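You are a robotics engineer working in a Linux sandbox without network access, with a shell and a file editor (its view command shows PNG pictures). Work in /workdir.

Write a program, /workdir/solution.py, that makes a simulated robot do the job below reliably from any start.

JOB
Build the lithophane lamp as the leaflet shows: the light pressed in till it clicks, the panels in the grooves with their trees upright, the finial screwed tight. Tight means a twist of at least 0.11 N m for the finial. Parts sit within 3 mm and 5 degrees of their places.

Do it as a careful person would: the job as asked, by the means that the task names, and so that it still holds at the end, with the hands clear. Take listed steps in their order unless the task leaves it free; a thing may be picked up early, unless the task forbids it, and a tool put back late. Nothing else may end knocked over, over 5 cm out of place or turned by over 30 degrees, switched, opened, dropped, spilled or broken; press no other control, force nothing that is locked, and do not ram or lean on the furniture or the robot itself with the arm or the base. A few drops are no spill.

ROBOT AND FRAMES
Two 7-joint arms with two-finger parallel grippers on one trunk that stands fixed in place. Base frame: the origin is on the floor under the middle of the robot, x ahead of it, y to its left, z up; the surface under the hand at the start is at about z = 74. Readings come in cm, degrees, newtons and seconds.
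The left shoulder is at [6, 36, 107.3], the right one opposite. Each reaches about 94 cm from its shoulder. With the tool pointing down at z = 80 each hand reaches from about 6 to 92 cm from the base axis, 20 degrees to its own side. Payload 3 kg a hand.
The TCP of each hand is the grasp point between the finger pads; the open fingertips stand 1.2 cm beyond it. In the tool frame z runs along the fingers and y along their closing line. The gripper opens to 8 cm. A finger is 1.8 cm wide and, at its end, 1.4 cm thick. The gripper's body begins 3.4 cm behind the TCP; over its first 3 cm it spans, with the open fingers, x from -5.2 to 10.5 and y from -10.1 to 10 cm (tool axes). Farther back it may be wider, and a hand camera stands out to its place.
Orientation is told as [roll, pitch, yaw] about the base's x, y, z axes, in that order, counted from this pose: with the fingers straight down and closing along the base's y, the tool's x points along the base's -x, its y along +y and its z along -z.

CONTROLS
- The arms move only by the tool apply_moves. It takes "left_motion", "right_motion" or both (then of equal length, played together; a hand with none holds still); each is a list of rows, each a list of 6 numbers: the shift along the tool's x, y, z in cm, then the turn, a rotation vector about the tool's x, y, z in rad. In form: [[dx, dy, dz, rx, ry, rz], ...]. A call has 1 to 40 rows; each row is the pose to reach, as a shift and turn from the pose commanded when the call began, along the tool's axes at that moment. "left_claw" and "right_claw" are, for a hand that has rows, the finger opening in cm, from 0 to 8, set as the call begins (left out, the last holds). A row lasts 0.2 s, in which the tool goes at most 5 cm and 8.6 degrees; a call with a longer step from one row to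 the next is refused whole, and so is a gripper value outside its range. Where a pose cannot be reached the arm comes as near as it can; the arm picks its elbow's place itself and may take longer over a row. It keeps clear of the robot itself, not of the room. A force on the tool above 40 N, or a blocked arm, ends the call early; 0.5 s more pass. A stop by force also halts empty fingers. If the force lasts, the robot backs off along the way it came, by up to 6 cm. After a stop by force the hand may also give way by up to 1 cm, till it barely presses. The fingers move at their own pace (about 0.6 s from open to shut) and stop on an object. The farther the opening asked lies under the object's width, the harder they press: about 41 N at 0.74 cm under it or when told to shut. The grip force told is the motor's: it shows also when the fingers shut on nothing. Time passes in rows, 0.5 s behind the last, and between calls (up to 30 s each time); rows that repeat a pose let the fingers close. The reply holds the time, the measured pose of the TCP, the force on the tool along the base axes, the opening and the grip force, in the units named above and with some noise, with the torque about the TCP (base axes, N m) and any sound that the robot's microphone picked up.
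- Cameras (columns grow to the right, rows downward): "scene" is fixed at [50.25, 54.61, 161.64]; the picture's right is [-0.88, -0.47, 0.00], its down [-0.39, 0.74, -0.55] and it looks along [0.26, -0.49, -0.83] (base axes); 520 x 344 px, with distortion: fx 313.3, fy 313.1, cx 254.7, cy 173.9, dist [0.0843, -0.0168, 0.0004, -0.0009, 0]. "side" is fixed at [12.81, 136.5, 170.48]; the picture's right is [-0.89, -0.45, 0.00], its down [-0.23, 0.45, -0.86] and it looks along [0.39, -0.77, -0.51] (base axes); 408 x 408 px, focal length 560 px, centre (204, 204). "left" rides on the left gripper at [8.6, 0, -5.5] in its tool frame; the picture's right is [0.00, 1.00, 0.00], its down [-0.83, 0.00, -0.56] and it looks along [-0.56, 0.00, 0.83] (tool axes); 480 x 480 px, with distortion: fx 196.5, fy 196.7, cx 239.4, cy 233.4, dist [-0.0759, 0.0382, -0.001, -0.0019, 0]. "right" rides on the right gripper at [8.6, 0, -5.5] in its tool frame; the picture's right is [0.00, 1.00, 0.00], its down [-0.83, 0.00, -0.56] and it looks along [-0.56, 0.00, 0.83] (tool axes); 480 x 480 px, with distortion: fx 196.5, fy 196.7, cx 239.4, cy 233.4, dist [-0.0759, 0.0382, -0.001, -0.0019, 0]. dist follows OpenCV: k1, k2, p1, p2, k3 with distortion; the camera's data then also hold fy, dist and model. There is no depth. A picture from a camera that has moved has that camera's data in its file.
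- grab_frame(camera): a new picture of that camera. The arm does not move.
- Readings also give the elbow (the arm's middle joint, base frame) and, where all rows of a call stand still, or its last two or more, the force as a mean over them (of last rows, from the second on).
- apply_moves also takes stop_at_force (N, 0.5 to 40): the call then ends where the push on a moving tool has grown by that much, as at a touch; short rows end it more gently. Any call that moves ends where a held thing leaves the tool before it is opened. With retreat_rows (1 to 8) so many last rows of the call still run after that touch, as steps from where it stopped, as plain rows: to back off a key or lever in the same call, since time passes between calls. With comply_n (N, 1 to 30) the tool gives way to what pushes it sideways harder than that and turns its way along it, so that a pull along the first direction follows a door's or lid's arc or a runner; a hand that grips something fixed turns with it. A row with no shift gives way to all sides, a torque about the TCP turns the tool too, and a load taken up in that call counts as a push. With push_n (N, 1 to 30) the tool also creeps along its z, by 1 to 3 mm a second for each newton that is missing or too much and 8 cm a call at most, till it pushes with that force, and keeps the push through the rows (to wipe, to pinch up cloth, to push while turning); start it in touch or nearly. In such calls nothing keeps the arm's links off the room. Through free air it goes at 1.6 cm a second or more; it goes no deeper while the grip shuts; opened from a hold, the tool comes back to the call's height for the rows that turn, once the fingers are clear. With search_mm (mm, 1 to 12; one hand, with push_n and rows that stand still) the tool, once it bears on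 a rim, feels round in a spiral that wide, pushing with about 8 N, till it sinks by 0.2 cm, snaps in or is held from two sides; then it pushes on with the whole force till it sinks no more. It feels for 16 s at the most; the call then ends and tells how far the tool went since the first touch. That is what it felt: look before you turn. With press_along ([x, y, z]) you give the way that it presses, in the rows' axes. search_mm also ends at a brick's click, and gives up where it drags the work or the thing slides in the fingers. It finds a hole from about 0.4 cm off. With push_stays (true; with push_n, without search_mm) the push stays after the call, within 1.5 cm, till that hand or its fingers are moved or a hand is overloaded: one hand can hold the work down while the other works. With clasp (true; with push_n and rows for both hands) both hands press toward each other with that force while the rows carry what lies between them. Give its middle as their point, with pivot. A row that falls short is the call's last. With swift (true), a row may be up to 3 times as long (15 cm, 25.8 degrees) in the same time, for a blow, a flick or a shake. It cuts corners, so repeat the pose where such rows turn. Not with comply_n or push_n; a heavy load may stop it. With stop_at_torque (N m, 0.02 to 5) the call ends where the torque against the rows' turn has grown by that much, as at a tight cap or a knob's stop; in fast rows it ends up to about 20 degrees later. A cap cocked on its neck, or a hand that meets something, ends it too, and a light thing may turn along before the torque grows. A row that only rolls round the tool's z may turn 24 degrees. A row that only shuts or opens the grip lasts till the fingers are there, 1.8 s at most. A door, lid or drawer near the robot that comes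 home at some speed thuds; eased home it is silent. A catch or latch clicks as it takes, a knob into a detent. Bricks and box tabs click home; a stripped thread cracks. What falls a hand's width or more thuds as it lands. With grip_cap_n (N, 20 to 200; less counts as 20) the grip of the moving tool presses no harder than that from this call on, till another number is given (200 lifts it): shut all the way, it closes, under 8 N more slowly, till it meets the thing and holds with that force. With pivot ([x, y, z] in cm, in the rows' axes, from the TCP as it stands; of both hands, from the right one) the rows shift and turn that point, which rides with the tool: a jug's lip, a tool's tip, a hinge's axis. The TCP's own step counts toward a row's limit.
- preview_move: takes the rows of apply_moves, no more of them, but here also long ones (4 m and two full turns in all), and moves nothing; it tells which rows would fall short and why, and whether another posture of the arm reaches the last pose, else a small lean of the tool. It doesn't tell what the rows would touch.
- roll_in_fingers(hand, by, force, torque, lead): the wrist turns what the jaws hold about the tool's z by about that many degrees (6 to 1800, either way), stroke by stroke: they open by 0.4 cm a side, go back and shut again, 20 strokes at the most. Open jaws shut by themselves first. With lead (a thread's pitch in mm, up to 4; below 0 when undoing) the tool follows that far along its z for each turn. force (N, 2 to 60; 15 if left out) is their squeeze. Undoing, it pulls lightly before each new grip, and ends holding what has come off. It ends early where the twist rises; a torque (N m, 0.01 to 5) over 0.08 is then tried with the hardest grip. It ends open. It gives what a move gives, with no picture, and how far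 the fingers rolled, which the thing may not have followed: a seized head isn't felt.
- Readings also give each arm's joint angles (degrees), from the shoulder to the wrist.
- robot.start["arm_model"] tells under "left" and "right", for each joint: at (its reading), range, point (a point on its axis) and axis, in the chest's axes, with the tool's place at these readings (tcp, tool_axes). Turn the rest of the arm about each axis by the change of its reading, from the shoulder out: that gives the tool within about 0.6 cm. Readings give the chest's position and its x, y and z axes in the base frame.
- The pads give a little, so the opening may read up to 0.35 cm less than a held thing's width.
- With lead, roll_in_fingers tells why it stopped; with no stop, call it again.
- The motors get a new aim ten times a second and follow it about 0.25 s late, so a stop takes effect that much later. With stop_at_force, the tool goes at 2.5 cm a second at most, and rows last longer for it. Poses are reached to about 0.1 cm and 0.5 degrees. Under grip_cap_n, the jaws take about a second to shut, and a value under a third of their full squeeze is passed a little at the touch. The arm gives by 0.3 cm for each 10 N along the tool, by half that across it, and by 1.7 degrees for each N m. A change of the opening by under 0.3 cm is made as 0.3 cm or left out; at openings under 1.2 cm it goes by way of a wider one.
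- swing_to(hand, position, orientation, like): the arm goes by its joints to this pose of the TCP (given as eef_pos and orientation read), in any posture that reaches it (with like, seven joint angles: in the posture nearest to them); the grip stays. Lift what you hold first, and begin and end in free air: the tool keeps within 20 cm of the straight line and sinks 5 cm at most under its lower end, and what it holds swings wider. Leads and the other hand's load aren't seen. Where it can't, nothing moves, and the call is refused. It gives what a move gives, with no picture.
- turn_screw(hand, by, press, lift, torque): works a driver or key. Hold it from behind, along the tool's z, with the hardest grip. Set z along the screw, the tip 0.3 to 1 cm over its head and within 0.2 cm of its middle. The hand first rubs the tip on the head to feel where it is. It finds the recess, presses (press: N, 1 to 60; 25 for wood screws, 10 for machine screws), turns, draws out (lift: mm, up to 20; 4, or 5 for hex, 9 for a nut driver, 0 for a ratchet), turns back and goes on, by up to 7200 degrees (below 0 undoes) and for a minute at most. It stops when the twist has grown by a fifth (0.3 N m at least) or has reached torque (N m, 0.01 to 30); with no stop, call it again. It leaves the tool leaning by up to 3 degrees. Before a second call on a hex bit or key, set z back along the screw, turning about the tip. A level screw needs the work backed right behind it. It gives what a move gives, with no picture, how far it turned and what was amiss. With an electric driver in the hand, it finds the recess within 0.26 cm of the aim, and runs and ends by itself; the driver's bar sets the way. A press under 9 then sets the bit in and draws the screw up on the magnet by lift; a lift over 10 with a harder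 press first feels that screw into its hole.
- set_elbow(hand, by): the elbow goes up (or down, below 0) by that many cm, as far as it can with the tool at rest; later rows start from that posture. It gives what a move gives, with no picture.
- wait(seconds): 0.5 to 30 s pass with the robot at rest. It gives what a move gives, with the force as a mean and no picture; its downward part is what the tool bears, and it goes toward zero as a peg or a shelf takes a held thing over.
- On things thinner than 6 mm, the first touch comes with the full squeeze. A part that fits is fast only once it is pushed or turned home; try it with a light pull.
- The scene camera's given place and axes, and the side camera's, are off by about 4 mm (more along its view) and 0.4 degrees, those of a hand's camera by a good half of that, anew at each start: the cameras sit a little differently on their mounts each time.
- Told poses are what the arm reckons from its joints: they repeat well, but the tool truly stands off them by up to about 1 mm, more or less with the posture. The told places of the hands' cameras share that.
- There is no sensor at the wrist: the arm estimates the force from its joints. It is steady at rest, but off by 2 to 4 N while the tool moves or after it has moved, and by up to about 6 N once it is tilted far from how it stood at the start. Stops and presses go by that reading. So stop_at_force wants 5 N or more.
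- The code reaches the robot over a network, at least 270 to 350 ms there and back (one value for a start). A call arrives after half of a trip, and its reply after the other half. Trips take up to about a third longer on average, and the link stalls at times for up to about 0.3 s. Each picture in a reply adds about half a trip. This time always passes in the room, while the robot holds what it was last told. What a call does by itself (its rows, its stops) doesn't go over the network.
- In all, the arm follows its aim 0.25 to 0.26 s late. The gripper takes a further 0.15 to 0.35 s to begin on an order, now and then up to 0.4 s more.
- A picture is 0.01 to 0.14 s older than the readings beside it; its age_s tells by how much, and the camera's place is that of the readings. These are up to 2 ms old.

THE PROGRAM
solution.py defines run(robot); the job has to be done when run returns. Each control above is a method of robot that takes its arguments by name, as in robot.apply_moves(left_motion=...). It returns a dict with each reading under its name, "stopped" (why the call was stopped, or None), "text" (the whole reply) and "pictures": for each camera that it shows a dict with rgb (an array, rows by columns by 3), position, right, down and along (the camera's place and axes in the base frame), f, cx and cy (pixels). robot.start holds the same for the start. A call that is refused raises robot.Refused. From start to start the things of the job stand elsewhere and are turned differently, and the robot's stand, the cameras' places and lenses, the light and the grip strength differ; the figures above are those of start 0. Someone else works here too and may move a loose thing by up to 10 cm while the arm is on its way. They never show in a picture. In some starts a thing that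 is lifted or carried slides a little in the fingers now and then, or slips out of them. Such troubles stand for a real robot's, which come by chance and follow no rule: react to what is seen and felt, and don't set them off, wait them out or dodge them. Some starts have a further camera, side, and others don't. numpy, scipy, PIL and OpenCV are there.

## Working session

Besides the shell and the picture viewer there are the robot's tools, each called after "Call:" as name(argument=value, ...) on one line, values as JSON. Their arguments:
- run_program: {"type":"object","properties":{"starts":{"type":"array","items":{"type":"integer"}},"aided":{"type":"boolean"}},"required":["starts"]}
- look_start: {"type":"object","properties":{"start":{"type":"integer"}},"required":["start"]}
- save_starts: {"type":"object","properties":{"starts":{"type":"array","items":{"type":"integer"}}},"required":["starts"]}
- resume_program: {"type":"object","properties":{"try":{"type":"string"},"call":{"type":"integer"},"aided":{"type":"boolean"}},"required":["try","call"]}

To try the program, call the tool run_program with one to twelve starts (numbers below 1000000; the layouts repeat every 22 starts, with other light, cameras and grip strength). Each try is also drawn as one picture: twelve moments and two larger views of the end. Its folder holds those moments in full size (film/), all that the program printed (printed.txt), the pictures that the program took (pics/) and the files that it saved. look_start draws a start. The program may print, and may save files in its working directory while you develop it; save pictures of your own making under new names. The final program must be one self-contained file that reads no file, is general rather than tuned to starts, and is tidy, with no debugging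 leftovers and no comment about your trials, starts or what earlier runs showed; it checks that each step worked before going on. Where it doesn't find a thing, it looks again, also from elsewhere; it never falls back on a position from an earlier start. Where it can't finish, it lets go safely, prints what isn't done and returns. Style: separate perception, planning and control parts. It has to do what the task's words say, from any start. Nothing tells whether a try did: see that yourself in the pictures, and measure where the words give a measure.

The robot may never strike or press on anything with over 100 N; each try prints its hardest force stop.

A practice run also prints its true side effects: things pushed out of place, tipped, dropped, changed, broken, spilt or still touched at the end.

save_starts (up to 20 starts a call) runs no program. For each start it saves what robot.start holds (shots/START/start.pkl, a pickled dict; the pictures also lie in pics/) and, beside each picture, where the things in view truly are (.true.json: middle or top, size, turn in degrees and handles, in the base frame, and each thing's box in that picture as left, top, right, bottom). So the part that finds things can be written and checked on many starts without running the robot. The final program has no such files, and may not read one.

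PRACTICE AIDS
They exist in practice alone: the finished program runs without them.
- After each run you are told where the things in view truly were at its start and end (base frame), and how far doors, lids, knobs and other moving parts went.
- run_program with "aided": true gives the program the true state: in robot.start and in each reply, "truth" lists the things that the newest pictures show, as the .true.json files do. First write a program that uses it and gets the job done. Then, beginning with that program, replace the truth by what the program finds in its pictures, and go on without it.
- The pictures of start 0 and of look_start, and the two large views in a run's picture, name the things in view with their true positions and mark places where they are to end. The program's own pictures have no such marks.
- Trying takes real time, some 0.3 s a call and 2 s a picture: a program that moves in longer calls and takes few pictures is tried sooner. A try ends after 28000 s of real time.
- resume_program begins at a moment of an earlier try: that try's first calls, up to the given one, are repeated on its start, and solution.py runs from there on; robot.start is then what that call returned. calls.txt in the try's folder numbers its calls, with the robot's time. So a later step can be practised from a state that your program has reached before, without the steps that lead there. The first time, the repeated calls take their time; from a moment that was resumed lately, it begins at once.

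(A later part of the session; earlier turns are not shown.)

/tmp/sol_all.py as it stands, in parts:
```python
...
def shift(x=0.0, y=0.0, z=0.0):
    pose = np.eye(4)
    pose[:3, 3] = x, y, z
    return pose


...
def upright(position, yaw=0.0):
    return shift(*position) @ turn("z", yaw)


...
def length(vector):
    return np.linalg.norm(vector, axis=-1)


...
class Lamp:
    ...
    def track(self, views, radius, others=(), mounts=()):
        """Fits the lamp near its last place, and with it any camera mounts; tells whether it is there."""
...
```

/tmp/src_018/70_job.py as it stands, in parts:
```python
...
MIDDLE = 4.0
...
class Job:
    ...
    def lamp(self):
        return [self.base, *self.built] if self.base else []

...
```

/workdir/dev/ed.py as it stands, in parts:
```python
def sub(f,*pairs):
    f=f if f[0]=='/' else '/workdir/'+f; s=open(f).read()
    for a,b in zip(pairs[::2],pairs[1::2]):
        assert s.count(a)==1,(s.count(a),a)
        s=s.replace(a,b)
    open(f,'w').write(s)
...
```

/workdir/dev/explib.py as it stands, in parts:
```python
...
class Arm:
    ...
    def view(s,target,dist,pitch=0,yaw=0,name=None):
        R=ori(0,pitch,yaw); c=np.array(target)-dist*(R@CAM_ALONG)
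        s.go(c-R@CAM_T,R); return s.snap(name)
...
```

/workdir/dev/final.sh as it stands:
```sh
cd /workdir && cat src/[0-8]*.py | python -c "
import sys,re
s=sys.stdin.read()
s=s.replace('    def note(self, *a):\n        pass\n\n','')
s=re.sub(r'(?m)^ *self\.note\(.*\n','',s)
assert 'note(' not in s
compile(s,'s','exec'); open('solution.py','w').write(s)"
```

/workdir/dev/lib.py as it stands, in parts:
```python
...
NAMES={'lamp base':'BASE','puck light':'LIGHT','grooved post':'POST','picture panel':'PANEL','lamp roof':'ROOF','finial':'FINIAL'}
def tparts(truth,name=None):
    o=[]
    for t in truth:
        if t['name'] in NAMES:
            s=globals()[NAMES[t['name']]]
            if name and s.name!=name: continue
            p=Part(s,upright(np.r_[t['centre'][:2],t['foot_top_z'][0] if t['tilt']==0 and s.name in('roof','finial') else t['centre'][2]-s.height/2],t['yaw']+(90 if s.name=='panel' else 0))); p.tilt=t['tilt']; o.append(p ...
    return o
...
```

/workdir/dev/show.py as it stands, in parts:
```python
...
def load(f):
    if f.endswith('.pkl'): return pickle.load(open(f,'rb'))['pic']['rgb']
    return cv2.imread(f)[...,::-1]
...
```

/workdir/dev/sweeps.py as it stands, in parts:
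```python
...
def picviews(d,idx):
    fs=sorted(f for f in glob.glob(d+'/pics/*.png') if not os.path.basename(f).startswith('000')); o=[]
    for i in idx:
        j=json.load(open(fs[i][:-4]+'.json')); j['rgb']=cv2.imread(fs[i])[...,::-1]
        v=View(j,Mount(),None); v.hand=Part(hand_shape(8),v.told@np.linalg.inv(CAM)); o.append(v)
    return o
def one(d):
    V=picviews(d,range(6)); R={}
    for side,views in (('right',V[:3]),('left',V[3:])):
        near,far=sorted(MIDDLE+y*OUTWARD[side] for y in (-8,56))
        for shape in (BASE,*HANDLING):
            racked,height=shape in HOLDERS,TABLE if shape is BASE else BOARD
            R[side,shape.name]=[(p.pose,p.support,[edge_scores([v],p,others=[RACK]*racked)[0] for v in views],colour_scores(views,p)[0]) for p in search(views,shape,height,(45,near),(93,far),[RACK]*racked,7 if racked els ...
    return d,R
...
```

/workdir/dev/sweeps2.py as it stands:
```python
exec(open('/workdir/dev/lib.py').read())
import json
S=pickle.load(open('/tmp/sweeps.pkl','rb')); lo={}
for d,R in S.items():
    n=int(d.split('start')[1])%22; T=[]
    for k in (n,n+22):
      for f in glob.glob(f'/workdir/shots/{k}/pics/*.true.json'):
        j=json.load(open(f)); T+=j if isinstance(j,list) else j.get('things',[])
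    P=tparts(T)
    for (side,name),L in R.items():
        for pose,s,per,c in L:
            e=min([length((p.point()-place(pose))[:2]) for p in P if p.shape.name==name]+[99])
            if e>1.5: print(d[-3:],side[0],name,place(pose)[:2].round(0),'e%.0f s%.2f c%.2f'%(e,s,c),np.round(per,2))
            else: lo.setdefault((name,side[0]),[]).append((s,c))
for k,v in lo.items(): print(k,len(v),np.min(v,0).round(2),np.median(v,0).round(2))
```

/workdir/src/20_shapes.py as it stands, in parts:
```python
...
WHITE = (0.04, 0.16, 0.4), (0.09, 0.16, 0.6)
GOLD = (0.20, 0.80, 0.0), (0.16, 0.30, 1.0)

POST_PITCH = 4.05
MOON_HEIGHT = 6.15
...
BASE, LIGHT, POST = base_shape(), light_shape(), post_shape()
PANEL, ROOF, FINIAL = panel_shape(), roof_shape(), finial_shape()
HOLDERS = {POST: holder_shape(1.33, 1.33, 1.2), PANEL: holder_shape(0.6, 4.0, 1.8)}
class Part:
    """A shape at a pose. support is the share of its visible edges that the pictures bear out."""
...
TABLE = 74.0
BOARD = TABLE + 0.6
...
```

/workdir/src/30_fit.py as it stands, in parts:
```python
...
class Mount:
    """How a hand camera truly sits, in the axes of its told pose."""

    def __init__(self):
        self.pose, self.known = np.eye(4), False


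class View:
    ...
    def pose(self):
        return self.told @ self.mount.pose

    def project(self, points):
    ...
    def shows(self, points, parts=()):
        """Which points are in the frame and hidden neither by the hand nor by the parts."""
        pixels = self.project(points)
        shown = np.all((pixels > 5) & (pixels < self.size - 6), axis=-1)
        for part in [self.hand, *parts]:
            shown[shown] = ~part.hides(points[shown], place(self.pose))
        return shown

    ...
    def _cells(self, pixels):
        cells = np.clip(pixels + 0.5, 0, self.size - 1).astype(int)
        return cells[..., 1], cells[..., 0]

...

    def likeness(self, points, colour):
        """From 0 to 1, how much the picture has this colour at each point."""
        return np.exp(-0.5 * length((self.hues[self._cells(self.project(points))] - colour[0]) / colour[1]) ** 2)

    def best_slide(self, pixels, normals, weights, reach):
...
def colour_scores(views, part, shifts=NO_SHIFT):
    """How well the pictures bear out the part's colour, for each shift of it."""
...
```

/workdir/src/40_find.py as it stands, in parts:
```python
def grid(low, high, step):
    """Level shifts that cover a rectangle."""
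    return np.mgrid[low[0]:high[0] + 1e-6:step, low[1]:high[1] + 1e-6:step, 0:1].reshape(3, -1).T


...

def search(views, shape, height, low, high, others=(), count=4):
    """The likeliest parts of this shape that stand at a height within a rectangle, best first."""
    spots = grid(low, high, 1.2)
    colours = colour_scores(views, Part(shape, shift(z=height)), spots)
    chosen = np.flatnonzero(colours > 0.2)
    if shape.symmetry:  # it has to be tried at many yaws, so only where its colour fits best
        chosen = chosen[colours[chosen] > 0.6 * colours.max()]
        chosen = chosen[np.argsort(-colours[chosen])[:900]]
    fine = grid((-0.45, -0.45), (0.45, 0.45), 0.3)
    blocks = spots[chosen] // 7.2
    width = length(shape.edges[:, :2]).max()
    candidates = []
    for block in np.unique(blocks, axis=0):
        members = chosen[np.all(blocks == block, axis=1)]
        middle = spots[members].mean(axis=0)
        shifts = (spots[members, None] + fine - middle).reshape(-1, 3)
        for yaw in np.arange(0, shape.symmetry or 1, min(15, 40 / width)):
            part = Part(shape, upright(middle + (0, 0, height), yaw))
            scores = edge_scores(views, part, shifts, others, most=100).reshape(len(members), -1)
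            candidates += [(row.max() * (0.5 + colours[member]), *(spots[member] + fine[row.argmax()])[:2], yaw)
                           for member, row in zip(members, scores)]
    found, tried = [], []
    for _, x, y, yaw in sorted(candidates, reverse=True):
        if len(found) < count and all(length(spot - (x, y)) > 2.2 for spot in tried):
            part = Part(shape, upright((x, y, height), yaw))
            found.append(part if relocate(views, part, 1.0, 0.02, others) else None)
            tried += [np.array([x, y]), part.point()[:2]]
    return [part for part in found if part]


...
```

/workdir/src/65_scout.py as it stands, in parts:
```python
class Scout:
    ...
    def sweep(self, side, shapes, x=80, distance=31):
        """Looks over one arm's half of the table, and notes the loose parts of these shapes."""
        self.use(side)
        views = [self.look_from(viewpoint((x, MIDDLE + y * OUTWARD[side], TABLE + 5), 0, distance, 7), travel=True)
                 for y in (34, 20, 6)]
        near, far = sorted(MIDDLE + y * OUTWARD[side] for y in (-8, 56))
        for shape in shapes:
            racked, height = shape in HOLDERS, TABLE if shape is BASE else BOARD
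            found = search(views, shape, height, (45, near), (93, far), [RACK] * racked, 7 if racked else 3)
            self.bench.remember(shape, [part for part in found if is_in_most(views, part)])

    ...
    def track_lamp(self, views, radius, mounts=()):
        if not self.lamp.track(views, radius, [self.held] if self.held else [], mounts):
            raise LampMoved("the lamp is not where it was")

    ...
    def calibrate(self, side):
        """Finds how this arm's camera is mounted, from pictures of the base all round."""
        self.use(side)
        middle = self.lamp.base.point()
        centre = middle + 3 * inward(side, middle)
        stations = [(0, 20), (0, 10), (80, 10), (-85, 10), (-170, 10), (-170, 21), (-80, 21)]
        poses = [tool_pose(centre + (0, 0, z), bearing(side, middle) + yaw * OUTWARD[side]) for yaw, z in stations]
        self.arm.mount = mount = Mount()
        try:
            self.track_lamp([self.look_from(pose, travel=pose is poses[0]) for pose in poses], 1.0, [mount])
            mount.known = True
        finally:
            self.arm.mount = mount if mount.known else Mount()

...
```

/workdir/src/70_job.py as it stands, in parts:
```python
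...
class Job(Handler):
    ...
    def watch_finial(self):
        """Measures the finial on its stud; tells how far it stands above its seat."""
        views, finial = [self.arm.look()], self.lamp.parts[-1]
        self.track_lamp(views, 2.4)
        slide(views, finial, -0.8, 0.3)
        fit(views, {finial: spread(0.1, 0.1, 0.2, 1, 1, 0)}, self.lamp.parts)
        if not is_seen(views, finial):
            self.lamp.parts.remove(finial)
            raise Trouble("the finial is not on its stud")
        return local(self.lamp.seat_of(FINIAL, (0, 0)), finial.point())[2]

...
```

```bash
cd /workdir && cp -r src /tmp/src_v3 && python - <<'E'
exec(open('dev/ed.py').read())
if 'TABLE_HUE' not in open('src/20_shapes.py').read():
  sub('src/20_shapes.py','GOLD = (0.20, 0.80, 0.0), (0.16, 0.30, 1.0)\n','GOLD = (0.20, 0.80, 0.0), (0.16, 0.30, 1.0)\nTABLE_HUE = (0.0, 0.0)\n')
  sub('src/30_fit.py','''    """How a hand camera truly sits, in the axes of its told pose."""

    def __init__(self):
        self.pose, self.known = np.eye(4), False
''','''    """How a hand camera truly sits, in the axes of its told pose, and its colour cast."""

    def __init__(self, cast=0.0):
        self.pose, self.known, self.cast = np.eye(4), False, cast
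''',
'''        return np.exp(-0.5 * length((self.hues[self._cells(self.project(points))] - colour[0]) / colour[1]) ** 2)
''','''        return np.exp(-0.5 * length((self.hues_at(points) - self.mount.cast - colour[0]) / colour[1]) ** 2)
''',
'''    def likeness(''','''    def hues_at(self, points):
        return self.hues[self._cells(self.project(points))]

    def likeness(''')
  sub('src/40_find.py','''def search(''','''def colour_cast(views):
    """How far a camera's hues are off, going by the bare table in front of the robot."""
    points = grid((50, -35), (68, 45), 1) + (0, 0, TABLE)
    hues = np.vstack([view.hues_at(points[view.shows(points)]) for view in views])
    return np.r_[np.median(hues[:, :2], axis=0) - TABLE_HUE, 0]


def search(''')
  sub('src/65_scout.py','''        near, far = sorted(MIDDLE''','''        self.arm.mount.cast = colour_cast(views)
        near, far = sorted(MIDDLE''',
'self.arm.mount = mount = Mount()','self.arm.mount = mount = Mount(self.arm.mount.cast)',
'mount if mount.known else Mount()','mount if mount.known else Mount(mount.cast)')
  sub('src/70_job.py','''        self.track_lamp(views, 2.4)
''','''        if not self.lamp.track(views, 2.4):
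            self.track_lamp(views, 1)
''')
E
cat > /tmp/t6.py <<'E'
import sys,time; sys.argv=sys.argv[:1]
exec(open('/workdir/dev/sweeps.py').read())
def truth(d):
    n=int(d.split('start')[1])%22; T=[]
    for f in glob.glob(f'/workdir/shots/{n}/pics/*.true.json'):
        j=json.load(open(f)); T+=j if isinstance(j,list) else j.get('things',[])
    return tparts(list({(t['name'],*t['centre']):t for t in T if t['name'] in NAMES}.values()))
D=[]
for d in sorted(glob.glob('runs/03[239]_*')+glob.glob('runs/041_*')):
    V=picviews(d,range(6)); P=truth(d)
    D+=[(V[:3],[p for p in P if p.shape in HOLDERS],colour_cast(V[:3])),(V[3:],[p for p in P if p.shape not in HOLDERS],colour_cast(V[3:]))]
    if d.endswith('48019'): D.append((picviews(d,(72,73)),[Part(PANEL,upright((86.8,-8.3,BOARD),-6))],D[-2][2]))
    if d.endswith('t335'): D.append((picviews(d,range(13,17)),[Part(LIGHT,shift(83.8,28.1,BOARD))],D[-1][2]))
C=np.array([c for *_,c in D]); print('table hue mean',C.mean(0),'sd',C.std(0),'min',C.min(0),'max',C.max(0))
for on in (0,1):
    R={}
    for V,P,c in D:
        for v in V: v.mount.cast=(c-C.mean(0))*on
        for p in P: R.setdefault(p.shape.name+'*'*(len(V)!=3),[]).append(colour_scores(V,p)[0])
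    print('balanced' if on else 'raw     ',*['%s %.2f/%.2f'%(k,min(v),np.median(v)) for k,v in R.items()])
E
python /tmp/t6.py
```

```text
table hue mean [-0.009  0.031  0.   ] sd [0.035 0.023 0.   ] min [-0.107 -0.037  0.   ] max [0.086 0.077 0.   ]
raw      post 0.40/0.65 panel 0.34/0.69 base 0.62/0.73 roof 0.52/0.63 light 0.45/0.66 finial 0.71/0.78 light* 0.36/0.36 panel* 0.23/0.23
balanced post 0.56/0.67 panel 0.64/0.72 base 0.65/0.74 roof 0.57/0.64 light 0.61/0.64 finial 0.73/0.78 light* 0.57/0.57 panel* 0.60/0.60
```

```bash
cd /workdir && sed -i 's/^TABLE_HUE = .*/TABLE_HUE = (-0.01, 0.03)/' src/20_shapes.py && grep -q colour_cast dev/sweeps.py || sed -i "s/^        near,far=sorted/        for v in views: v.mount.cast=colour_cast(views)\n&/" dev/sweeps.py; sh dev/final.sh; awk 'length>120' solution.py | wc -l; cp solution.py /tmp/final_v4.py; timeout 560 python dev/sweeps.py runs/039_* runs/041_* runs/033_start231 && python dev/sweeps2.py > /tmp/o.txt; grep -v " roof \[" /tmp/o.txt | cut -c1-70
```

```text
0
331 r panel [ 81. -18.] e11 s0.13 c0.64 [0.01 0.29 0.06]
331 l post [76. 60.] e76 s0.15 c0.26 [ 0.19 -0.    0.  ]
347 r light [91. -8.] e36 s0.12 c0.57 [0.04 0.15 0.13]
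348 l post [76. 60.] e81 s0.15 c0.32 [0.18 0.01 0.  ]
349 r panel [ 82. -16.] e9 s0.12 c0.67 [0.06 0.05 0.23]
349 l light [93. 13.] e18 s0.13 c0.68 [0.14 0.13 0.09]
351 r post [ 84. -18.] e2 s0.12 c0.56 [0.03 0.31 0.02]
351 r panel [ 81. -17.] e9 s0.13 c0.67 [0.05 0.04 0.27]
351 l light [92. 12.] e17 s0.13 c0.66 [0.14 0.14 0.07]
352 l light [78. -4.] e31 s0.12 c0.30 [0.03 0.14 0.09]
049 l light [83. -4.] e32 s0.14 c0.35 [0.14 0.1  0.14]
011 l light [94. 27.] e7 s0.14 c0.68 [0.15 0.15 0.07]
011 l light [83. -5.] e33 s0.16 c0.36 [0.14 0.11 0.18]
013 l light [93. 17.] e14 s0.14 c0.65 [0.15 0.13 0.08]
013 l post [76. 60.] e78 s0.15 c0.28 [0.19 0.01 0.  ]
025 r panel [ 82. -17.] e9 s0.13 c0.65 [0.05 0.05 0.26]
025 l light [92. 12.] e18 s0.13 c0.68 [0.12 0.14 0.08]
025 l light [88. 13.] e16 s0.13 c0.39 [0.09 0.12 0.14]
033 l post [76. 60.] e76 s0.12 c0.30 [0.15 0.01 0.  ]
231 l light [93. 21.] e12 s0.12 c0.66 [0.12 0.12 0.08]
231 l post [76. 60.] e77 s0.13 c0.32 [0.17 0.   0.  ]
('base', 'r') 22 [0.2  0.47] [0.25 0.57]
('post', 'r') 94 [0.12 0.55] [0.2  0.67]
('panel', 'r') 87 [0.12 0.61] [0.21 0.71]
('base', 'l') 22 [0.23 0.64] [0.29 0.72]
('light', 'l') 22 [0.18 0.61] [0.24 0.65]
('roof', 'l') 22 [0.21 0.58] [0.28 0.64]
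('finial', 'l') 22 [0.15 0.71] [0.23 0.82]
('panel', 'l') 1 [0.12 0.75] [0.12 0.75]
```

Call:
run_program(starts=[220000,242002,264004,286006,308008,330010,352012,374014,396018,418020])

```text
start 220000: the program ran to its end; ended at 937 s after 332 calls; force stops 0; side effects: none; picture: runs/042_start220000/film.png
truly, at the start (base frame, cm): lamp base middle [81.0, 8.7, 75.2], turned -65.0 degrees; grooved post middle [73.7, -18.4, 79.6], turned -99.0 degrees; picture panel middle [73.1, -7.6, 78.6], turned -99.0 degrees; grooved post middle [82.0, -19.7, 79.6], turned -99.0 degrees; picture panel middle [77.4, -8.3, 78.6], turned -99.0 degrees; grooved post middle [72.5, -26.2, 79.6], turned -99.0 degrees; picture panel middle [81.7, -9.0, 78.6], turned -99.0 degrees; grooved post middle [80.7, -27.6, 79.6], turned -99.0 degrees; picture panel middle [86.1, -9.7, 78.6], turned -99.0 degrees; lamp roof middle [78.1, 41.2, 76.9], turned -86.0 degrees; puck light middle [83.6, 26.5, 75.6], turned -86.0 degrees; finial middle [74.6, 25.9, 76.1], turned -86.0 degrees; lamp panel board middle [78.2, -17.1, 75.2], turned -99.0 degrees; lamp roof board middle [78.5, 35.2, 74.3], turned -86.0 degrees; orange t-shirt middle [81.1, -47.2, 77.6], its own corners (two of the hem, then the upper outer ends) [[81.6, -55.1, 74.5], [80.7, -47.9, 74.5], [90.9, -42.2, 74.5], [73.4, -52.6, 74.5]], the middle of its top edge [83.4, -38.8, 74.9], 21% lying open; laundry bin middle [82.0, -47.5, 78.2], turned 0.0 degrees
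truly, at the end (base frame, cm): lamp base middle [56.0, 3.9, 75.2], turned -93.0 degrees; grooved post middle [52.2, 8.2, 80.2], turned -4.0 degrees; picture panel middle [56.2, 7.9, 80.4], turned -4.0 degrees; grooved post middle [51.7, 0.1, 80.2], turned -4.0 degrees; picture panel middle [60.0, 3.7, 80.4], turned -94.0 degrees; grooved post middle [60.2, 7.7, 80.2], turned -94.0 degrees; picture panel middle [52.0, 4.2, 80.4], turned -94.0 degrees; grooved post middle [59.7, -0.3, 80.2], turned 176.0 degrees; picture panel middle [55.8, -0.1, 80.4], turned -4.0 degrees; lamp roof middle [56.0, 3.9, 86.9], turned -94.0 degrees; puck light middle [56.0, 3.9, 76.2], turned -134.0 degrees; finial middle [56.0, 3.9, 89.9], turned -121.0 degrees; lamp roof board middle [78.5, 35.2, 74.3], turned -86.0 degrees; lamp panel board middle [78.2, -17.1, 75.2], turned -99.0 degrees; orange t-shirt middle [81.1, -47.2, 77.6], its own corners (two of the hem, then the upper outer ends) [[81.6, -55.1, 74.5], [80.7, -47.9, 74.5], [90.9, -42.2, 74.5], [73.4, -52.6, 74.5]], the middle of its top edge [83.4, -38.8, 74.9], 21% lying open; laundry bin middle [82.0, -47.5, 78.2], turned 0.0 degrees
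The lamp is built.

start 242002: the program ran to its end; ended at 921 s after 330 calls; force stops 0; side effects: none; picture: runs/042_start242002/film.png
truly, at the start (base frame, cm): lamp base middle [79.5, 7.3, 75.2], turned -103.0 degrees; grooved post middle [73.7, -18.9, 79.6], turned -98.0 degrees; picture panel middle [72.8, -8.2, 78.6], turned -98.0 degrees; grooved post middle [82.0, -20.1, 79.6], turned -98.0 degrees; picture panel middle [77.1, -8.8, 78.6], turned -98.0 degrees; grooved post middle [72.6, -26.9, 79.6], turned -98.0 degrees; picture panel middle [81.5, -9.4, 78.6], turned -98.0 degrees; grooved post middle [81.0, -28.0, 79.6], turned -98.0 degrees; picture panel middle [85.9, -10.0, 78.6], turned -98.0 degrees; lamp roof middle [79.7, 41.4, 76.9], turned -80.0 degrees; puck light middle [86.7, 27.4, 75.6], turned -80.0 degrees; finial middle [77.8, 25.8, 76.1], turned -80.0 degrees; lamp roof board middle [80.7, 35.5, 74.3], turned -80.0 degrees; lamp panel board middle [78.2, -17.5, 75.2], turned -98.0 degrees
truly, at the end (base frame, cm): lamp base middle [56.0, 4.2, 75.2], turned -98.0 degrees; grooved post middle [52.6, 8.7, 80.2], turned -8.0 degrees; picture panel middle [56.5, 8.1, 80.4], turned -8.0 degrees; grooved post middle [51.5, 0.7, 80.2], turned -9.0 degrees; picture panel middle [59.9, 3.6, 80.4], turned -98.0 degrees; grooved post middle [60.5, 7.6, 80.2], turned -8.0 degrees; picture panel middle [52.0, 4.7, 80.4], turned -98.0 degrees; grooved post middle [59.4, -0.4, 80.2], turned -99.0 degrees; picture panel middle [55.4, 0.2, 80.4], turned -8.0 degrees; lamp roof middle [56.0, 4.2, 86.9], turned -98.0 degrees; puck light middle [56.0, 4.2, 76.2], turned -103.0 degrees; finial middle [56.0, 4.2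, 89.9], turned -121.0 degrees; lamp roof board middle [80.7, 35.5, 74.3], turned -80.0 degrees; lamp panel board middle [78.2, -17.5, 75.2], turned -98.0 degrees; orange t-shirt middle [81.1, -47.2, 77.6], its own corners (two of the hem, then the upper outer ends) [[81.6, -55.1, 74.5], [80.7, -47.9, 74.5], [90.9, -42.2, 74.5], [73.4, -52.6, 74.5]], the middle of its top edge [83.4, -38.8, 74.9], 21% lying open; laundry bin middle [82.0, -47.5, 78.2], turned 0.0 degrees
The lamp is built.

start 264004: the program ran to its end; ended at 934 s after 331 calls; force stops 0; side effects: none; picture: runs/042_start264004/film.png
truly, at the start (base frame, cm): lamp base middle [79.3, 10.6, 75.2], turned -70.0 degrees; grooved post middle [75.9, -17.0, 79.6], turned -90.0 degrees; picture panel middle [73.6, -6.5, 78.6], turned -90.0 degrees; grooved post middle [84.3, -17.1, 79.6], turned -90.0 degrees; picture panel middle [78.0, -6.6, 78.6], turned -90.0 degrees; grooved post middle [75.8, -25.0, 79.6], turned -90.0 degrees; picture panel middle [82.4, -6.6, 78.6], turned -90.0 degrees; grooved post middle [84.2, -25.1, 79.6], turned -90.0 degrees; picture panel middle [86.8, -6.6, 78.6], turned -90.0 degrees; lamp roof middle [81.8, 44.3, 76.9], turned -96.0 degrees; puck light middle [84.6, 28.9, 75.6], turned -96.0 degrees; finial middle [75.7, 29.9, 76.1], turned -96.0 degrees; lamp roof board middle [81.1, 38.4, 74.3], turned -96.0 degrees
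truly, at the end (base frame, cm): lamp base middle [56.1, 4.0, 75.2], turned -115.0 degrees; grooved post middle [54.1, 9.3, 80.2], turned -26.0 degrees; picture panel middle [57.8, 7.6, 80.4], turned -25.0 degrees; grooved post middle [50.7, 2.0, 80.2], turned -26.0 degrees; picture panel middle [59.7, 2.2, 80.4], turned -116.0 degrees; grooved post middle [61.4, 5.9, 80.2], turned -26.0 degrees; picture panel middle [52.5, 5.7, 80.4], turned -115.0 degrees; grooved post middle [58.0, -1.4, 80.2], turned -116.0 degrees; picture panel middle [54.3, 0.4, 80.4], turned -25.0 degrees; lamp roof middle [56.0, 4.0, 86.9], turned -116.0 degrees; puck light middle [56.1, 4.0, 76.2], turned -151.0 degrees; finial middle [56.0, 4.0, 89.9], turned -148.0 degrees; lamp roof board middle [81.1, 38.4, 74.3], turned -96.0 degrees; orange t-shirt middle [81.1, -47.2, 77.6], its own corners (two of the hem, then the upper outer ends) [[81.6, -55.1, 74.5], [80.7, -47.9, 74.5], [90.9, -42.2, 74.5], [73.4, -52.6, 74.5]], the middle of its top edge [83.4, -38.8, 74.9], 21% lying open; lamp panel board middle [80.1, -15.1, 75.2], turned -91.0 degrees; laundry bin middle [82.0, -47.5, 78.2], turned 0.0 degrees
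The lamp is built.

start 286006: the program ran to its end; ended at 906 s after 331 calls; force stops 0; side effects: none; picture: runs/042_start286006/film.png
truly, at the start (base frame, cm): lamp base middle [80.5, 12.5, 75.2], turned -64.0 degrees; grooved post middle [75.7, -19.5, 79.6], turned -90.0 degrees; picture panel middle [73.3, -9.0, 78.6], turned -90.0 degrees; grooved post middle [84.1, -19.5, 79.6], turned -90.0 degrees; picture panel middle [77.7, -9.0, 78.6], turned -90.0 degrees; grooved post middle [75.6, -27.5, 79.6], turned -90.0 degrees; picture panel middle [82.1, -9.0, 78.6], turned -90.0 degrees; grooved post middle [84.0, -27.5, 79.6], turned -90.0 degrees; picture panel middle [86.5, -9.1, 78.6], turned -90.0 degrees; lamp roof middle [81.4, 43.5, 76.9], turned -88.0 degrees; puck light middle [86.3, 28.7, 75.6], turned -88.0 degrees; finial middle [77.3, 28.4, 76.1], turned -88.0 degrees
truly, at the end (base frame, cm): lamp base middle [56.0, 4.0, 75.2], turned -91.0 degrees; grooved post middle [52.1, 8.2, 80.2], turned -2.0 degrees; picture panel middle [56.2, 8.0, 80.4], turned -2.0 degrees; grooved post middle [59.9, -0.1, 80.2], turned -93.0 degrees; picture panel middle [60.0, 3.9, 80.4], turned -92.0 degrees; grooved post middle [60.1, 7.9, 80.2], turned -2.0 degrees; picture panel middle [52.0, 4.2, 80.4], turned -92.0 degrees; grooved post middle [51.9, 0.1, 80.2], turned -2.0 degrees; picture panel middle [55.9, 0.0, 80.4], turned -2.0 degrees; lamp roof middle [56.0, 4.0, 86.9], turned -92.0 degrees; puck light middle [56.0, 4.0, 76.2], turned -131.0 degrees; finial middle [56.0, 4.0, 89.9], turned -121.0 degrees; lamp roof board middle [81.5, 37.5, 74.3], turned -88.0 degrees; orange t-shirt middle [81.1, -47.2, 77.6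], its own corners (two of the hem, then the upper outer ends) [[81.5, -55.1, 74.5], [80.7, -47.9, 74.5], [90.9, -42.3, 74.5], [73.4, -52.7, 74.5]], the middle of its top edge [83.3, -38.8, 74.9], 21% lying open; lamp panel board middle [79.9, -17.5, 75.2], turned -90.0 degrees; laundry bin middle [82.0, -47.5, 78.2], turned 0.0 degrees
The lamp is built.

start 308008: the program ran to its end; ended at 922 s after 330 calls; force stops 0; side effects: none; picture: runs/042_start308008/film.png
truly, at the start (base frame, cm): lamp base middle [79.2, 11.4, 75.2], turned -75.0 degrees; grooved post middle [76.1, -20.2, 79.6], turned -89.0 degrees; picture panel middle [73.5, -9.7, 78.6], turned -89.0 degrees; grooved post middle [84.5, -20.0, 79.6], turned -89.0 degrees; picture panel middle [77.9, -9.6, 78.6], turned -89.0 degrees; grooved post middle [76.2, -28.2, 79.6], turned -89.0 degrees; picture panel middle [82.3, -9.6, 78.6], turned -89.0 degrees; grooved post middle [84.6, -28.0, 79.6], turned -89.0 degrees; picture panel middle [86.7, -9.5, 78.6], turned -89.0 degrees; lamp roof middle [82.3, 41.8, 76.9], turned -94.0 degrees; puck light middle [85.8, 26.6, 75.6], turned -94.0 degrees; finial middle [76.8, 27.2, 76.1], turned -94.0 degrees; lamp roof board middle [81.9, 35.8, 74.3], turned -94.0 degrees; lamp panel board middle [80.3, -18.1, 75.2], turned -89.0 degrees
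truly, at the end (base frame, cm): lamp base middle [56.0, 4.1, 75.2], turned -92.0 degrees; grooved post middle [60.1, 7.9, 80.2], turned -2.0 degrees; picture panel middle [56.1, 8.0, 80.4], turned -2.0 degrees; grooved post middle [59.8, -0.1, 80.2], turned -93.0 degrees; picture panel middle [60.0, 3.9, 80.4], turned -92.0 degrees; grooved post middle [52.1, 8.2, 80.2], turned -2.0 degrees; picture panel middle [52.0, 4.2, 80.4], turned -92.0 degrees; grooved post middle [51.8, 0.2, 80.2], turned -3.0 degrees; picture panel middle [55.8, 0.1, 80.4], turned -2.0 degrees; lamp roof middle [56.0, 4.1, 86.8], turned -93.0 degrees; puck light middle [56.0, 4.1, 76.2], turned -126.0 degrees; finial middle [56.0, 4.1, 89.9], turned -122.0 degrees; lamp roof board middle [81.9, 35.8, 74.3], turned -94.0 degrees; orange t-shirt middle [81.1, -47.2, 77.6], its own corners (two of the hem, then the upper outer ends) [[81.5, -55.1, 74.5], [80.7, -47.9, 74.5], [90.9, -42.3, 74.5], [73.4, -52.7, 74.5]], the middle of its top edge [83.3, -38.8, 74.9], 21% lying open; lamp panel board middle [80.2, -18.1, 75.2], turned -89.0 degrees; laundry bin middle [82.0, -47.5, 78.2], turned 0.0 degrees
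The lamp is built.

start 330010: the program ran to its end; ended at 981 s after 349 calls; force stops 0; side effects: none; picture: runs/042_start330010/film.png
truly, at the start (base frame, cm): lamp base middle [79.6, 11.5, 75.2], turned -98.0 degrees; grooved post middle [74.6, -18.0, 79.6], turned -94.0 degrees; picture panel middle [72.9, -7.4, 78.6], turned -94.0 degrees; grooved post middle [83.0, -18.6, 79.6], turned -94.0 degrees; picture panel middle [77.3, -7.7, 78.6], turned -94.0 degrees; grooved post middle [74.1, -26.0, 79.6], turned -94.0 degrees; picture panel middle [81.7, -7.9, 78.6], turned -94.0 degrees; grooved post middle [82.4, -26.5, 79.6], turned -94.0 degrees; picture panel middle [86.1, -8.2, 78.6], turned -94.0 degrees; lamp roof middle [83.1, 41.2, 76.9], turned -89.0 degrees; puck light middle [87.8, 26.3, 75.6], turned -89.0 degrees; finial middle [78.8, 26.1, 76.1], turned -89.0 degrees; lamp panel board middle [78.9, -16.3, 75.2], turned -94.0 degrees; lamp roof board middle [83.2, 35.2, 74.3], turned -89.0 degrees; orange t-shirt middle [81.1, -47.2, 77.6], its own corners (two of the hem, then the upper outer ends) [[81.6, -55.1, 74.5], [80.7, -47.9, 74.5], [90.9, -42.2, 74.5], [73.4, -52.6, 74.5]], the middle of its top edge [83.4, -38.8, 74.9], 21% lying open; laundry bin middle [82.0, -47.5, 78.2], turned 0.0 degrees
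truly, at the end (base frame, cm): lamp base middle [56.2, 4.0, 75.2], turned -92.0 degrees; grooved post middle [52.3, 8.2, 80.2], turned -3.0 degrees; picture panel middle [56.4, 8.0, 80.4], turned -3.0 degrees; grooved post middle [52.0, 0.1, 80.2], turned -3.0 degrees; picture panel middle [60.2, 3.8, 80.4], turned -93.0 degrees; grooved post middle [60.4, 7.8, 80.2], turned -3.0 degrees; picture panel middle [52.2, 4.2, 80.4], turned -93.0 degrees; grooved post middle [60.0, -0.2, 80.2], turned -93.0 degrees; picture panel middle [56.0, 0.0, 80.4], turned -3.0 degrees; lamp roof middle [56.2, 4.0, 86.8], turned -93.0 degrees; puck light middle [56.2, 4.0, 76.2], turned -86.0 degrees; finial middle [56.2, 4.0, 89.9], turned -123.0 degrees; orange t-shirt middle [81.1, -47.2, 77.6], its own corners (two of the hem, then the upper outer ends) [[81.6, -55.1, 74.5], [80.7, -47.9, 74.5], [90.9, -42.2, 74.5], [73.4, -52.6, 74.5]], the middle of its top edge [83.4, -38.8, 74.9], 21% lying open; lamp panel board middle [78.9, -16.3, 75.2], turned -94.0 degrees; lamp roof board middle [83.2, 35.2, 74.3], turned -89.0 degrees; laundry bin middle [82.0, -47.5, 78.2], turned 0.0 degrees
put the panels in: the part slipped out of the fingers
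The lamp is built.

start 352012: the program ran to its end; ended at 726 s after 226 calls; force stops 0; side effects: none; picture: runs/042_start352012/film.png
truly, at the start (base frame, cm): lamp base middle [79.2, 11.3, 75.2], turned -90.0 degrees; grooved post middle [75.4, -18.2, 79.6], turned -95.0 degrees; picture panel middle [73.9, -7.5, 78.6], turned -95.0 degrees; grooved post middle [83.7, -18.9, 79.6], turned -95.0 degrees; picture panel middle [78.2, -7.9, 78.6], turned -95.0 degrees; grooved post middle [74.7, -26.1, 79.6], turned -95.0 degrees; picture panel middle [82.6, -8.2, 78.6], turned -95.0 degrees; grooved post middle [83.1, -26.8, 79.6], turned -95.0 degrees; picture panel middle [87.0, -8.6, 78.6], turned -95.0 degrees; lamp roof middle [78.1, 43.1, 76.9], turned -82.0 degrees; puck light middle [84.6, 28.8, 75.6], turned -82.0 degrees; finial middle [75.7, 27.6, 76.1], turned -82.0 degrees; lamp panel board middle [79.7, -16.5, 75.2], turned -95.0 degrees; lamp roof board middle [78.9, 37.1, 74.3], turned -82.0 degrees
truly, at the end (base frame, cm): lamp base middle [56.0, 4.0, 75.2], turned -90.0 degrees; grooved post middle [51.9, 7.9, 80.2], turned 0.0 degrees; picture panel middle [73.9, -7.5, 78.6], turned -95.0 degrees; grooved post middle [79.8, -18.5, 76.7], turned -95.0 degrees; picture panel middle [78.2, -7.9, 78.6], turned -95.0 degrees; grooved post middle [59.9, 8.0, 80.2], turned 0.0 degrees; picture panel middle [82.6, -8.2, 78.6], turned -95.0 degrees; grooved post middle [60.0, -0.1, 80.2], turned -89.0 degrees; picture panel middle [87.0, -8.6, 78.6], turned -95.0 degrees; lamp roof middle [78.1, 43.1, 76.9], turned -82.0 degrees; puck light middle [56.0, 4.0, 76.2], turned -96.0 degrees; finial middle [75.7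, 27.6, 76.1], turned -82.0 degrees; lamp roof board middle [78.9, 37.1, 74.3], turned -82.0 degrees; orange t-shirt middle [81.1, -47.2, 77.6], its own corners (two of the hem, then the upper outer ends) [[81.5, -55.1, 74.5], [80.7, -47.9, 74.5], [90.9, -42.3, 74.5], [73.4, -52.7, 74.5]], the middle of its top edge [83.3, -38.8, 74.9], 21% lying open; lamp panel board middle [79.7, -16.5, 75.2], turned -95.0 degrees; laundry bin middle [82.0, -47.5, 78.2], turned 0.0 degrees
put the posts in: the part slipped out of the fingers
put the posts in: no hand can get at the post
put the posts in: no hand can get at the post
put the posts in: no hand can get at the post
put the posts in: no hand can get at the post
put the posts in: no hand can get at the post
put the posts in: no hand can get at the post
put the posts in: no hand can get at the post
Not done: put the posts in; put the panels in; put the roof on; start the finial on its stud; screw the finial tight

start 374014: the program ran to its end; ended at 244 s after 98 calls; force stops 0; side effects: none; picture: runs/042_start374014/film.png
truly, at the start (base frame, cm): lamp base middle [79.5, 13.0, 75.2], turned -89.0 degrees; grooved post middle [73.6, -18.7, 79.6], turned -100.0 degrees; picture panel middle [73.1, -7.9, 78.6], turned -100.0 degrees; grooved post middle [81.8, -20.1, 79.6], turned -100.0 degrees; picture panel middle [77.4, -8.7, 78.6], turned -100.0 degrees; grooved post middle [72.1, -26.5, 79.6], turned -100.0 degrees; picture panel middle [81.7, -9.5, 78.6], turned -100.0 degrees; grooved post middle [80.4, -28.0, 79.6], turned -100.0 degrees; picture panel middle [86.0, -10.2, 78.6], turned -100.0 degrees; lamp roof middle [83.0, 43.4, 76.9], turned -90.0 degrees; puck light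 middle [87.5, 28.4, 75.6], turned -90.0 degrees; finial middle [78.5, 28.4, 76.1], turned -90.0 degrees; lamp panel board middle [78.0, -17.4, 75.2], turned -100.0 degrees; orange t-shirt middle [81.1, -47.2, 77.6], its own corners (two of the hem, then the upper outer ends) [[81.6, -55.1, 74.5], [80.7, -47.9, 74.5], [90.9, -42.2, 74.5], [73.4, -52.6, 74.5]], the middle of its top edge [83.4, -38.8, 74.9], 21% lying open; laundry bin middle [82.0, -47.5, 78.2], turned 0.0 degrees; lamp roof board middle [83.0, 37.4, 74.3], turned -90.0 degrees
truly, at the end (base frame, cm): lamp base middle [79.7, 13.4, 75.2], turned -88.0 degrees; grooved post middle [73.6, -18.7, 79.6], turned -100.0 degrees; picture panel middle [73.1, -7.9, 78.6], turned -100.0 degrees; grooved post middle [81.8, -20.1, 79.6], turned -100.0 degrees; picture panel middle [77.4, -8.7, 78.6], turned -100.0 degrees; grooved post middle [72.1, -26.5, 79.6], turned -100.0 degrees; picture panel middle [81.7, -9.5, 78.6], turned -100.0 degrees; grooved post middle [80.4, -28.0, 79.6], turned -100.0 degrees; picture panel middle [86.0, -10.2, 78.6], turned -100.0 degrees; lamp roof middle [83.0, 43.4, 76.9], turned -90.0 degrees; puck light middle [79.7, 13.4, 76.3], turned -103.0 degrees; finial middle [78.5, 28.4, 76.1], turned -90.0 degrees; lamp panel board middle [78.0, -17.4, 75.2], turned -100.0 degrees; orange t-shirt middle [81.1, -47.2, 77.6], its own corners (two of the hem, then the upper outer ends) [[81.6, -55.1, 74.5], [80.7, -47.9, 74.5], [90.9, -42.2, 74.5], [73.4, -52.6, 74.5]], the middle of its top edge [83.4, -38.8, 74.9], 21% lying open; lamp roof board middle [83.0, 37.4, 74.3], turned -90.0 degrees; laundry bin middle [82.0, -47.5, 78.2], turned 0.0 degrees
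put the light in: the light does not sit in its place
put the light in: no hand can get there
put the light in: no hand can get at the light
put the light in: no hand can get at the light
put the light in: no hand can get at the light
put the light in: no hand can get at the light
put the light in: no hand can get at the light
put the light in: no hand can get at the light
Not done: put the light in; press the light till it clicks; bring the base within reach; measure the base with the other hand; put the posts in; put the panels in; put the roof on; start the finial on its stud; screw the finial tight

start 396018: the program ran to its end; ended at 962 s after 349 calls; force stops 0; side effects: none; picture: runs/042_start396018/film.png
truly, at the start (base frame, cm): lamp base middle [80.0, 6.1, 75.2], turned -103.0 degrees; grooved post middle [76.9, -21.1, 79.6], turned -89.0 degrees; picture panel middle [74.2, -10.7, 78.6], turned -89.0 degrees; grooved post middle [85.3, -20.9, 79.6], turned -89.0 degrees; picture panel middle [78.6, -10.6, 78.6], turned -89.0 degrees; grooved post middle [77.1, -29.1, 79.6], turned -89.0 degrees; picture panel middle [83.0, -10.5, 78.6], turned -89.0 degrees; grooved post middle [85.5, -28.9, 79.6], turned -89.0 degrees; picture panel middle [87.4, -10.4, 78.6], turned -89.0 degrees; lamp roof middle [81.3, 43.3, 76.9], turned -92.0 degrees; puck light middle [85.3, 28.2, 75.6], turned -92.0 degrees; finial middle [76.3, 28.5, 76.1], turned -92.0 degrees; lamp roof board middle [81.1, 37.3, 74.3], turned -92.0 degrees
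truly, at the end (base frame, cm): lamp base middle [56.0, 3.9, 75.2], turned -89.0 degrees; grooved post middle [60.0, 7.9, 80.2], turned 0.0 degrees; picture panel middle [56.0, 7.9, 80.4], turned 0.0 degrees; grooved post middle [60.1, -0.1, 80.2], turned -90.0 degrees; picture panel middle [60.0, 3.9, 80.4], turned -90.0 degrees; grooved post middle [52.0, 7.9, 80.2], turned 0.0 degrees; picture panel middle [52.0, 3.9, 80.4], turned -90.0 degrees; grooved post middle [52.1, -0.2, 80.2], turned 0.0 degrees; picture panel middle [56.0, -0.1, 80.4], turned 0.0 degrees; lamp roof middle [56.0, 3.9, 86.9], turned -90.0 degrees; puck light middle [56.0, 3.9, 76.2], turned -93.0 degrees; finial middle [56.0, 3.9, 89.9], turned -115.0 degrees; lamp roof board middle [81.1, 37.3, 74.3], turned -92.0 degrees; orange t-shirt middle [81.1, -47.2, 77.6], its own corners (two of the hem, then the upper outer ends) [[81.6, -55.1, 74.5], [80.7, -47.9, 74.5], [90.9, -42.2, 74.5], [73.4, -52.6, 74.5]], the middle of its top edge [83.4, -38.8, 74.9], 21% lying open; lamp panel board middle [81.0, -19.0, 75.2], turned -89.0 degrees; laundry bin middle [82.0, -47.5, 78.2], turned 0.0 degrees
put the light in: the part slipped out of the fingers
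The lamp is built.

start 418020: the program ran to its end; ended at 907 s after 330 calls; force stops 0; side effects: none; picture: runs/042_start418020/film.png
truly, at the start (base frame, cm): lamp base middle [79.0, 12.0, 75.2], turned -83.0 degrees; grooved post middle [74.9, -20.7, 79.6], turned -93.0 degrees; picture panel middle [73.1, -10.1, 78.6], turned -93.0 degrees; grooved post middle [83.3, -21.2, 79.6], turned -93.0 degrees; picture panel middle [77.5, -10.3, 78.6], turned -93.0 degrees; grooved post middle [74.5, -28.7, 79.6], turned -93.0 degrees; picture panel middle [81.9, -10.6, 78.6], turned -93.0 degrees; grooved post middle [82.9, -29.1, 79.6], turned -93.0 degrees; picture panel middle [86.3, -10.8, 78.6], turned -93.0 degrees; lamp roof middle [83.5, 42.5, 76.9], turned -94.0 degrees; puck light middle [86.9, 27.2, 75.6], turned -94.0 degrees; finial middle [77.9, 27.8, 76.1], turned -94.0 degrees; lamp panel board middle [79.2, -18.9, 75.2], turned -93.0 degrees; orange t-shirt middle [81.1, -47.2, 77.6], its own corners (two of the hem, then the upper outer ends) [[81.5, -55.1, 74.5], [80.7, -47.9, 74.5], [90.9, -42.3, 74.5], [73.4, -52.7, 74.5]], the middle of its top edge [83.3, -38.8, 74.9], 21% lying open; laundry bin middle [82.0, -47.5, 78.2], turned 0.0 degrees; lamp roof board middle [83.0, 36.5, 74.3], turned -94.0 degrees
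truly, at the end (base frame, cm): lamp base middle [56.0, 4.2, 75.2], turned -105.0 degrees; grooved post middle [53.2, 9.2, 80.2], turned -16.0 degrees; picture panel middle [57.1, 8.1, 80.4], turned -16.0 degrees; grooved post middle [51.0, 1.5, 80.2], turned -16.0 degrees; picture panel middle [59.8, 3.1, 80.4], turned -106.0 degrees; grooved post middle [60.9, 7.0, 80.2], turned -16.0 degrees; picture panel middle [52.1, 5.3, 80.4], turned -106.0 degrees; grooved post middle [58.8, -0.7, 80.2], turned -106.0 degrees; picture panel middle [54.9, 0.4, 80.4], turned -16.0 degrees; lamp roof middle [56.0, 4.2, 86.8], turned -106.0 degrees; puck light middle [56.0, 4.2, 76.2], turned -124.0 degrees; finial middle [56.0, 4.2, 89.9], turned -139.0 degrees; lamp panel board middle [79.2, -18.9, 75.2], turned -93.0 degrees; orange t-shirt middle [81.1, -47.2, 77.6], its own corners (two of the hem, then the upper outer ends) [[81.5, -55.1, 74.5], [80.7, -47.9, 74.5], [90.9, -42.3, 74.5], [73.4, -52.7, 74.5]], the middle of its top edge [83.3, -38.8, 74.9], 21% lying open; lamp roof board middle [83.0, 36.5, 74.3], turned -94.0 degrees; laundry bin middle [82.0, -47.5, 78.2], turned 0.0 degrees
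The lamp is built.
```

```bash
cd /workdir; ls; ls runs | tail -15; wc -l src/*; ls runs/042_start352012 runs/042_start374014; cat runs/042_start352012/printed.txt; echo ----; cat runs/042_start374014/printed.txt
```

```text
dev
pics
runs
shots
solution.py
src
start0
view
041_start48019
041_start59021
041_start70025
041_start81031
041_start92033
042_start220000
042_start242002
042_start264004
042_start286006
042_start308008
042_start330010
042_start352012
042_start374014
042_start396018
042_start418020
  107 src/10_geometry.py
  259 src/20_shapes.py
  209 src/30_fit.py
   97 src/40_find.py
  111 src/42_fallen.py
   94 src/45_lamp.py
  211 src/50_plan.py
  127 src/60_control.py
  147 src/65_scout.py
  140 src/67_handler.py
  208 src/70_job.py
 1710 total
runs/042_start352012:
calls.txt
film
film.png
pics
printed.txt
solution.py

runs/042_start374014:
calls.txt
film
film.png
pics
printed.txt
solution.py
put the posts in: the part slipped out of the fingers
put the posts in: no hand can get at the post
put the posts in: no hand can get at the post
put the posts in: no hand can get at the post
put the posts in: no hand can get at the post
put the posts in: no hand can get at the post
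put the posts in: no hand can get at the post
put the posts in: no hand can get at the post
Not done: put the posts in; put the panels in; put the roof on; start the finial on its stud; screw the finial tight
----
put the light in: the light does not sit in its place
put the light in: no hand can get there
put the light in: no hand can get at the light
put the light in: no hand can get at the light
put the light in: no hand can get at the light
put the light in: no hand can get at the light
put the light in: no hand can get at the light
put the light in: no hand can get at the light
Not done: put the light in; press the light till it clicks; bring the base within reach; measure the base with the other hand; put the posts in; put the panels in; put the roof on; start the finial on its stud; screw the finial tight
```

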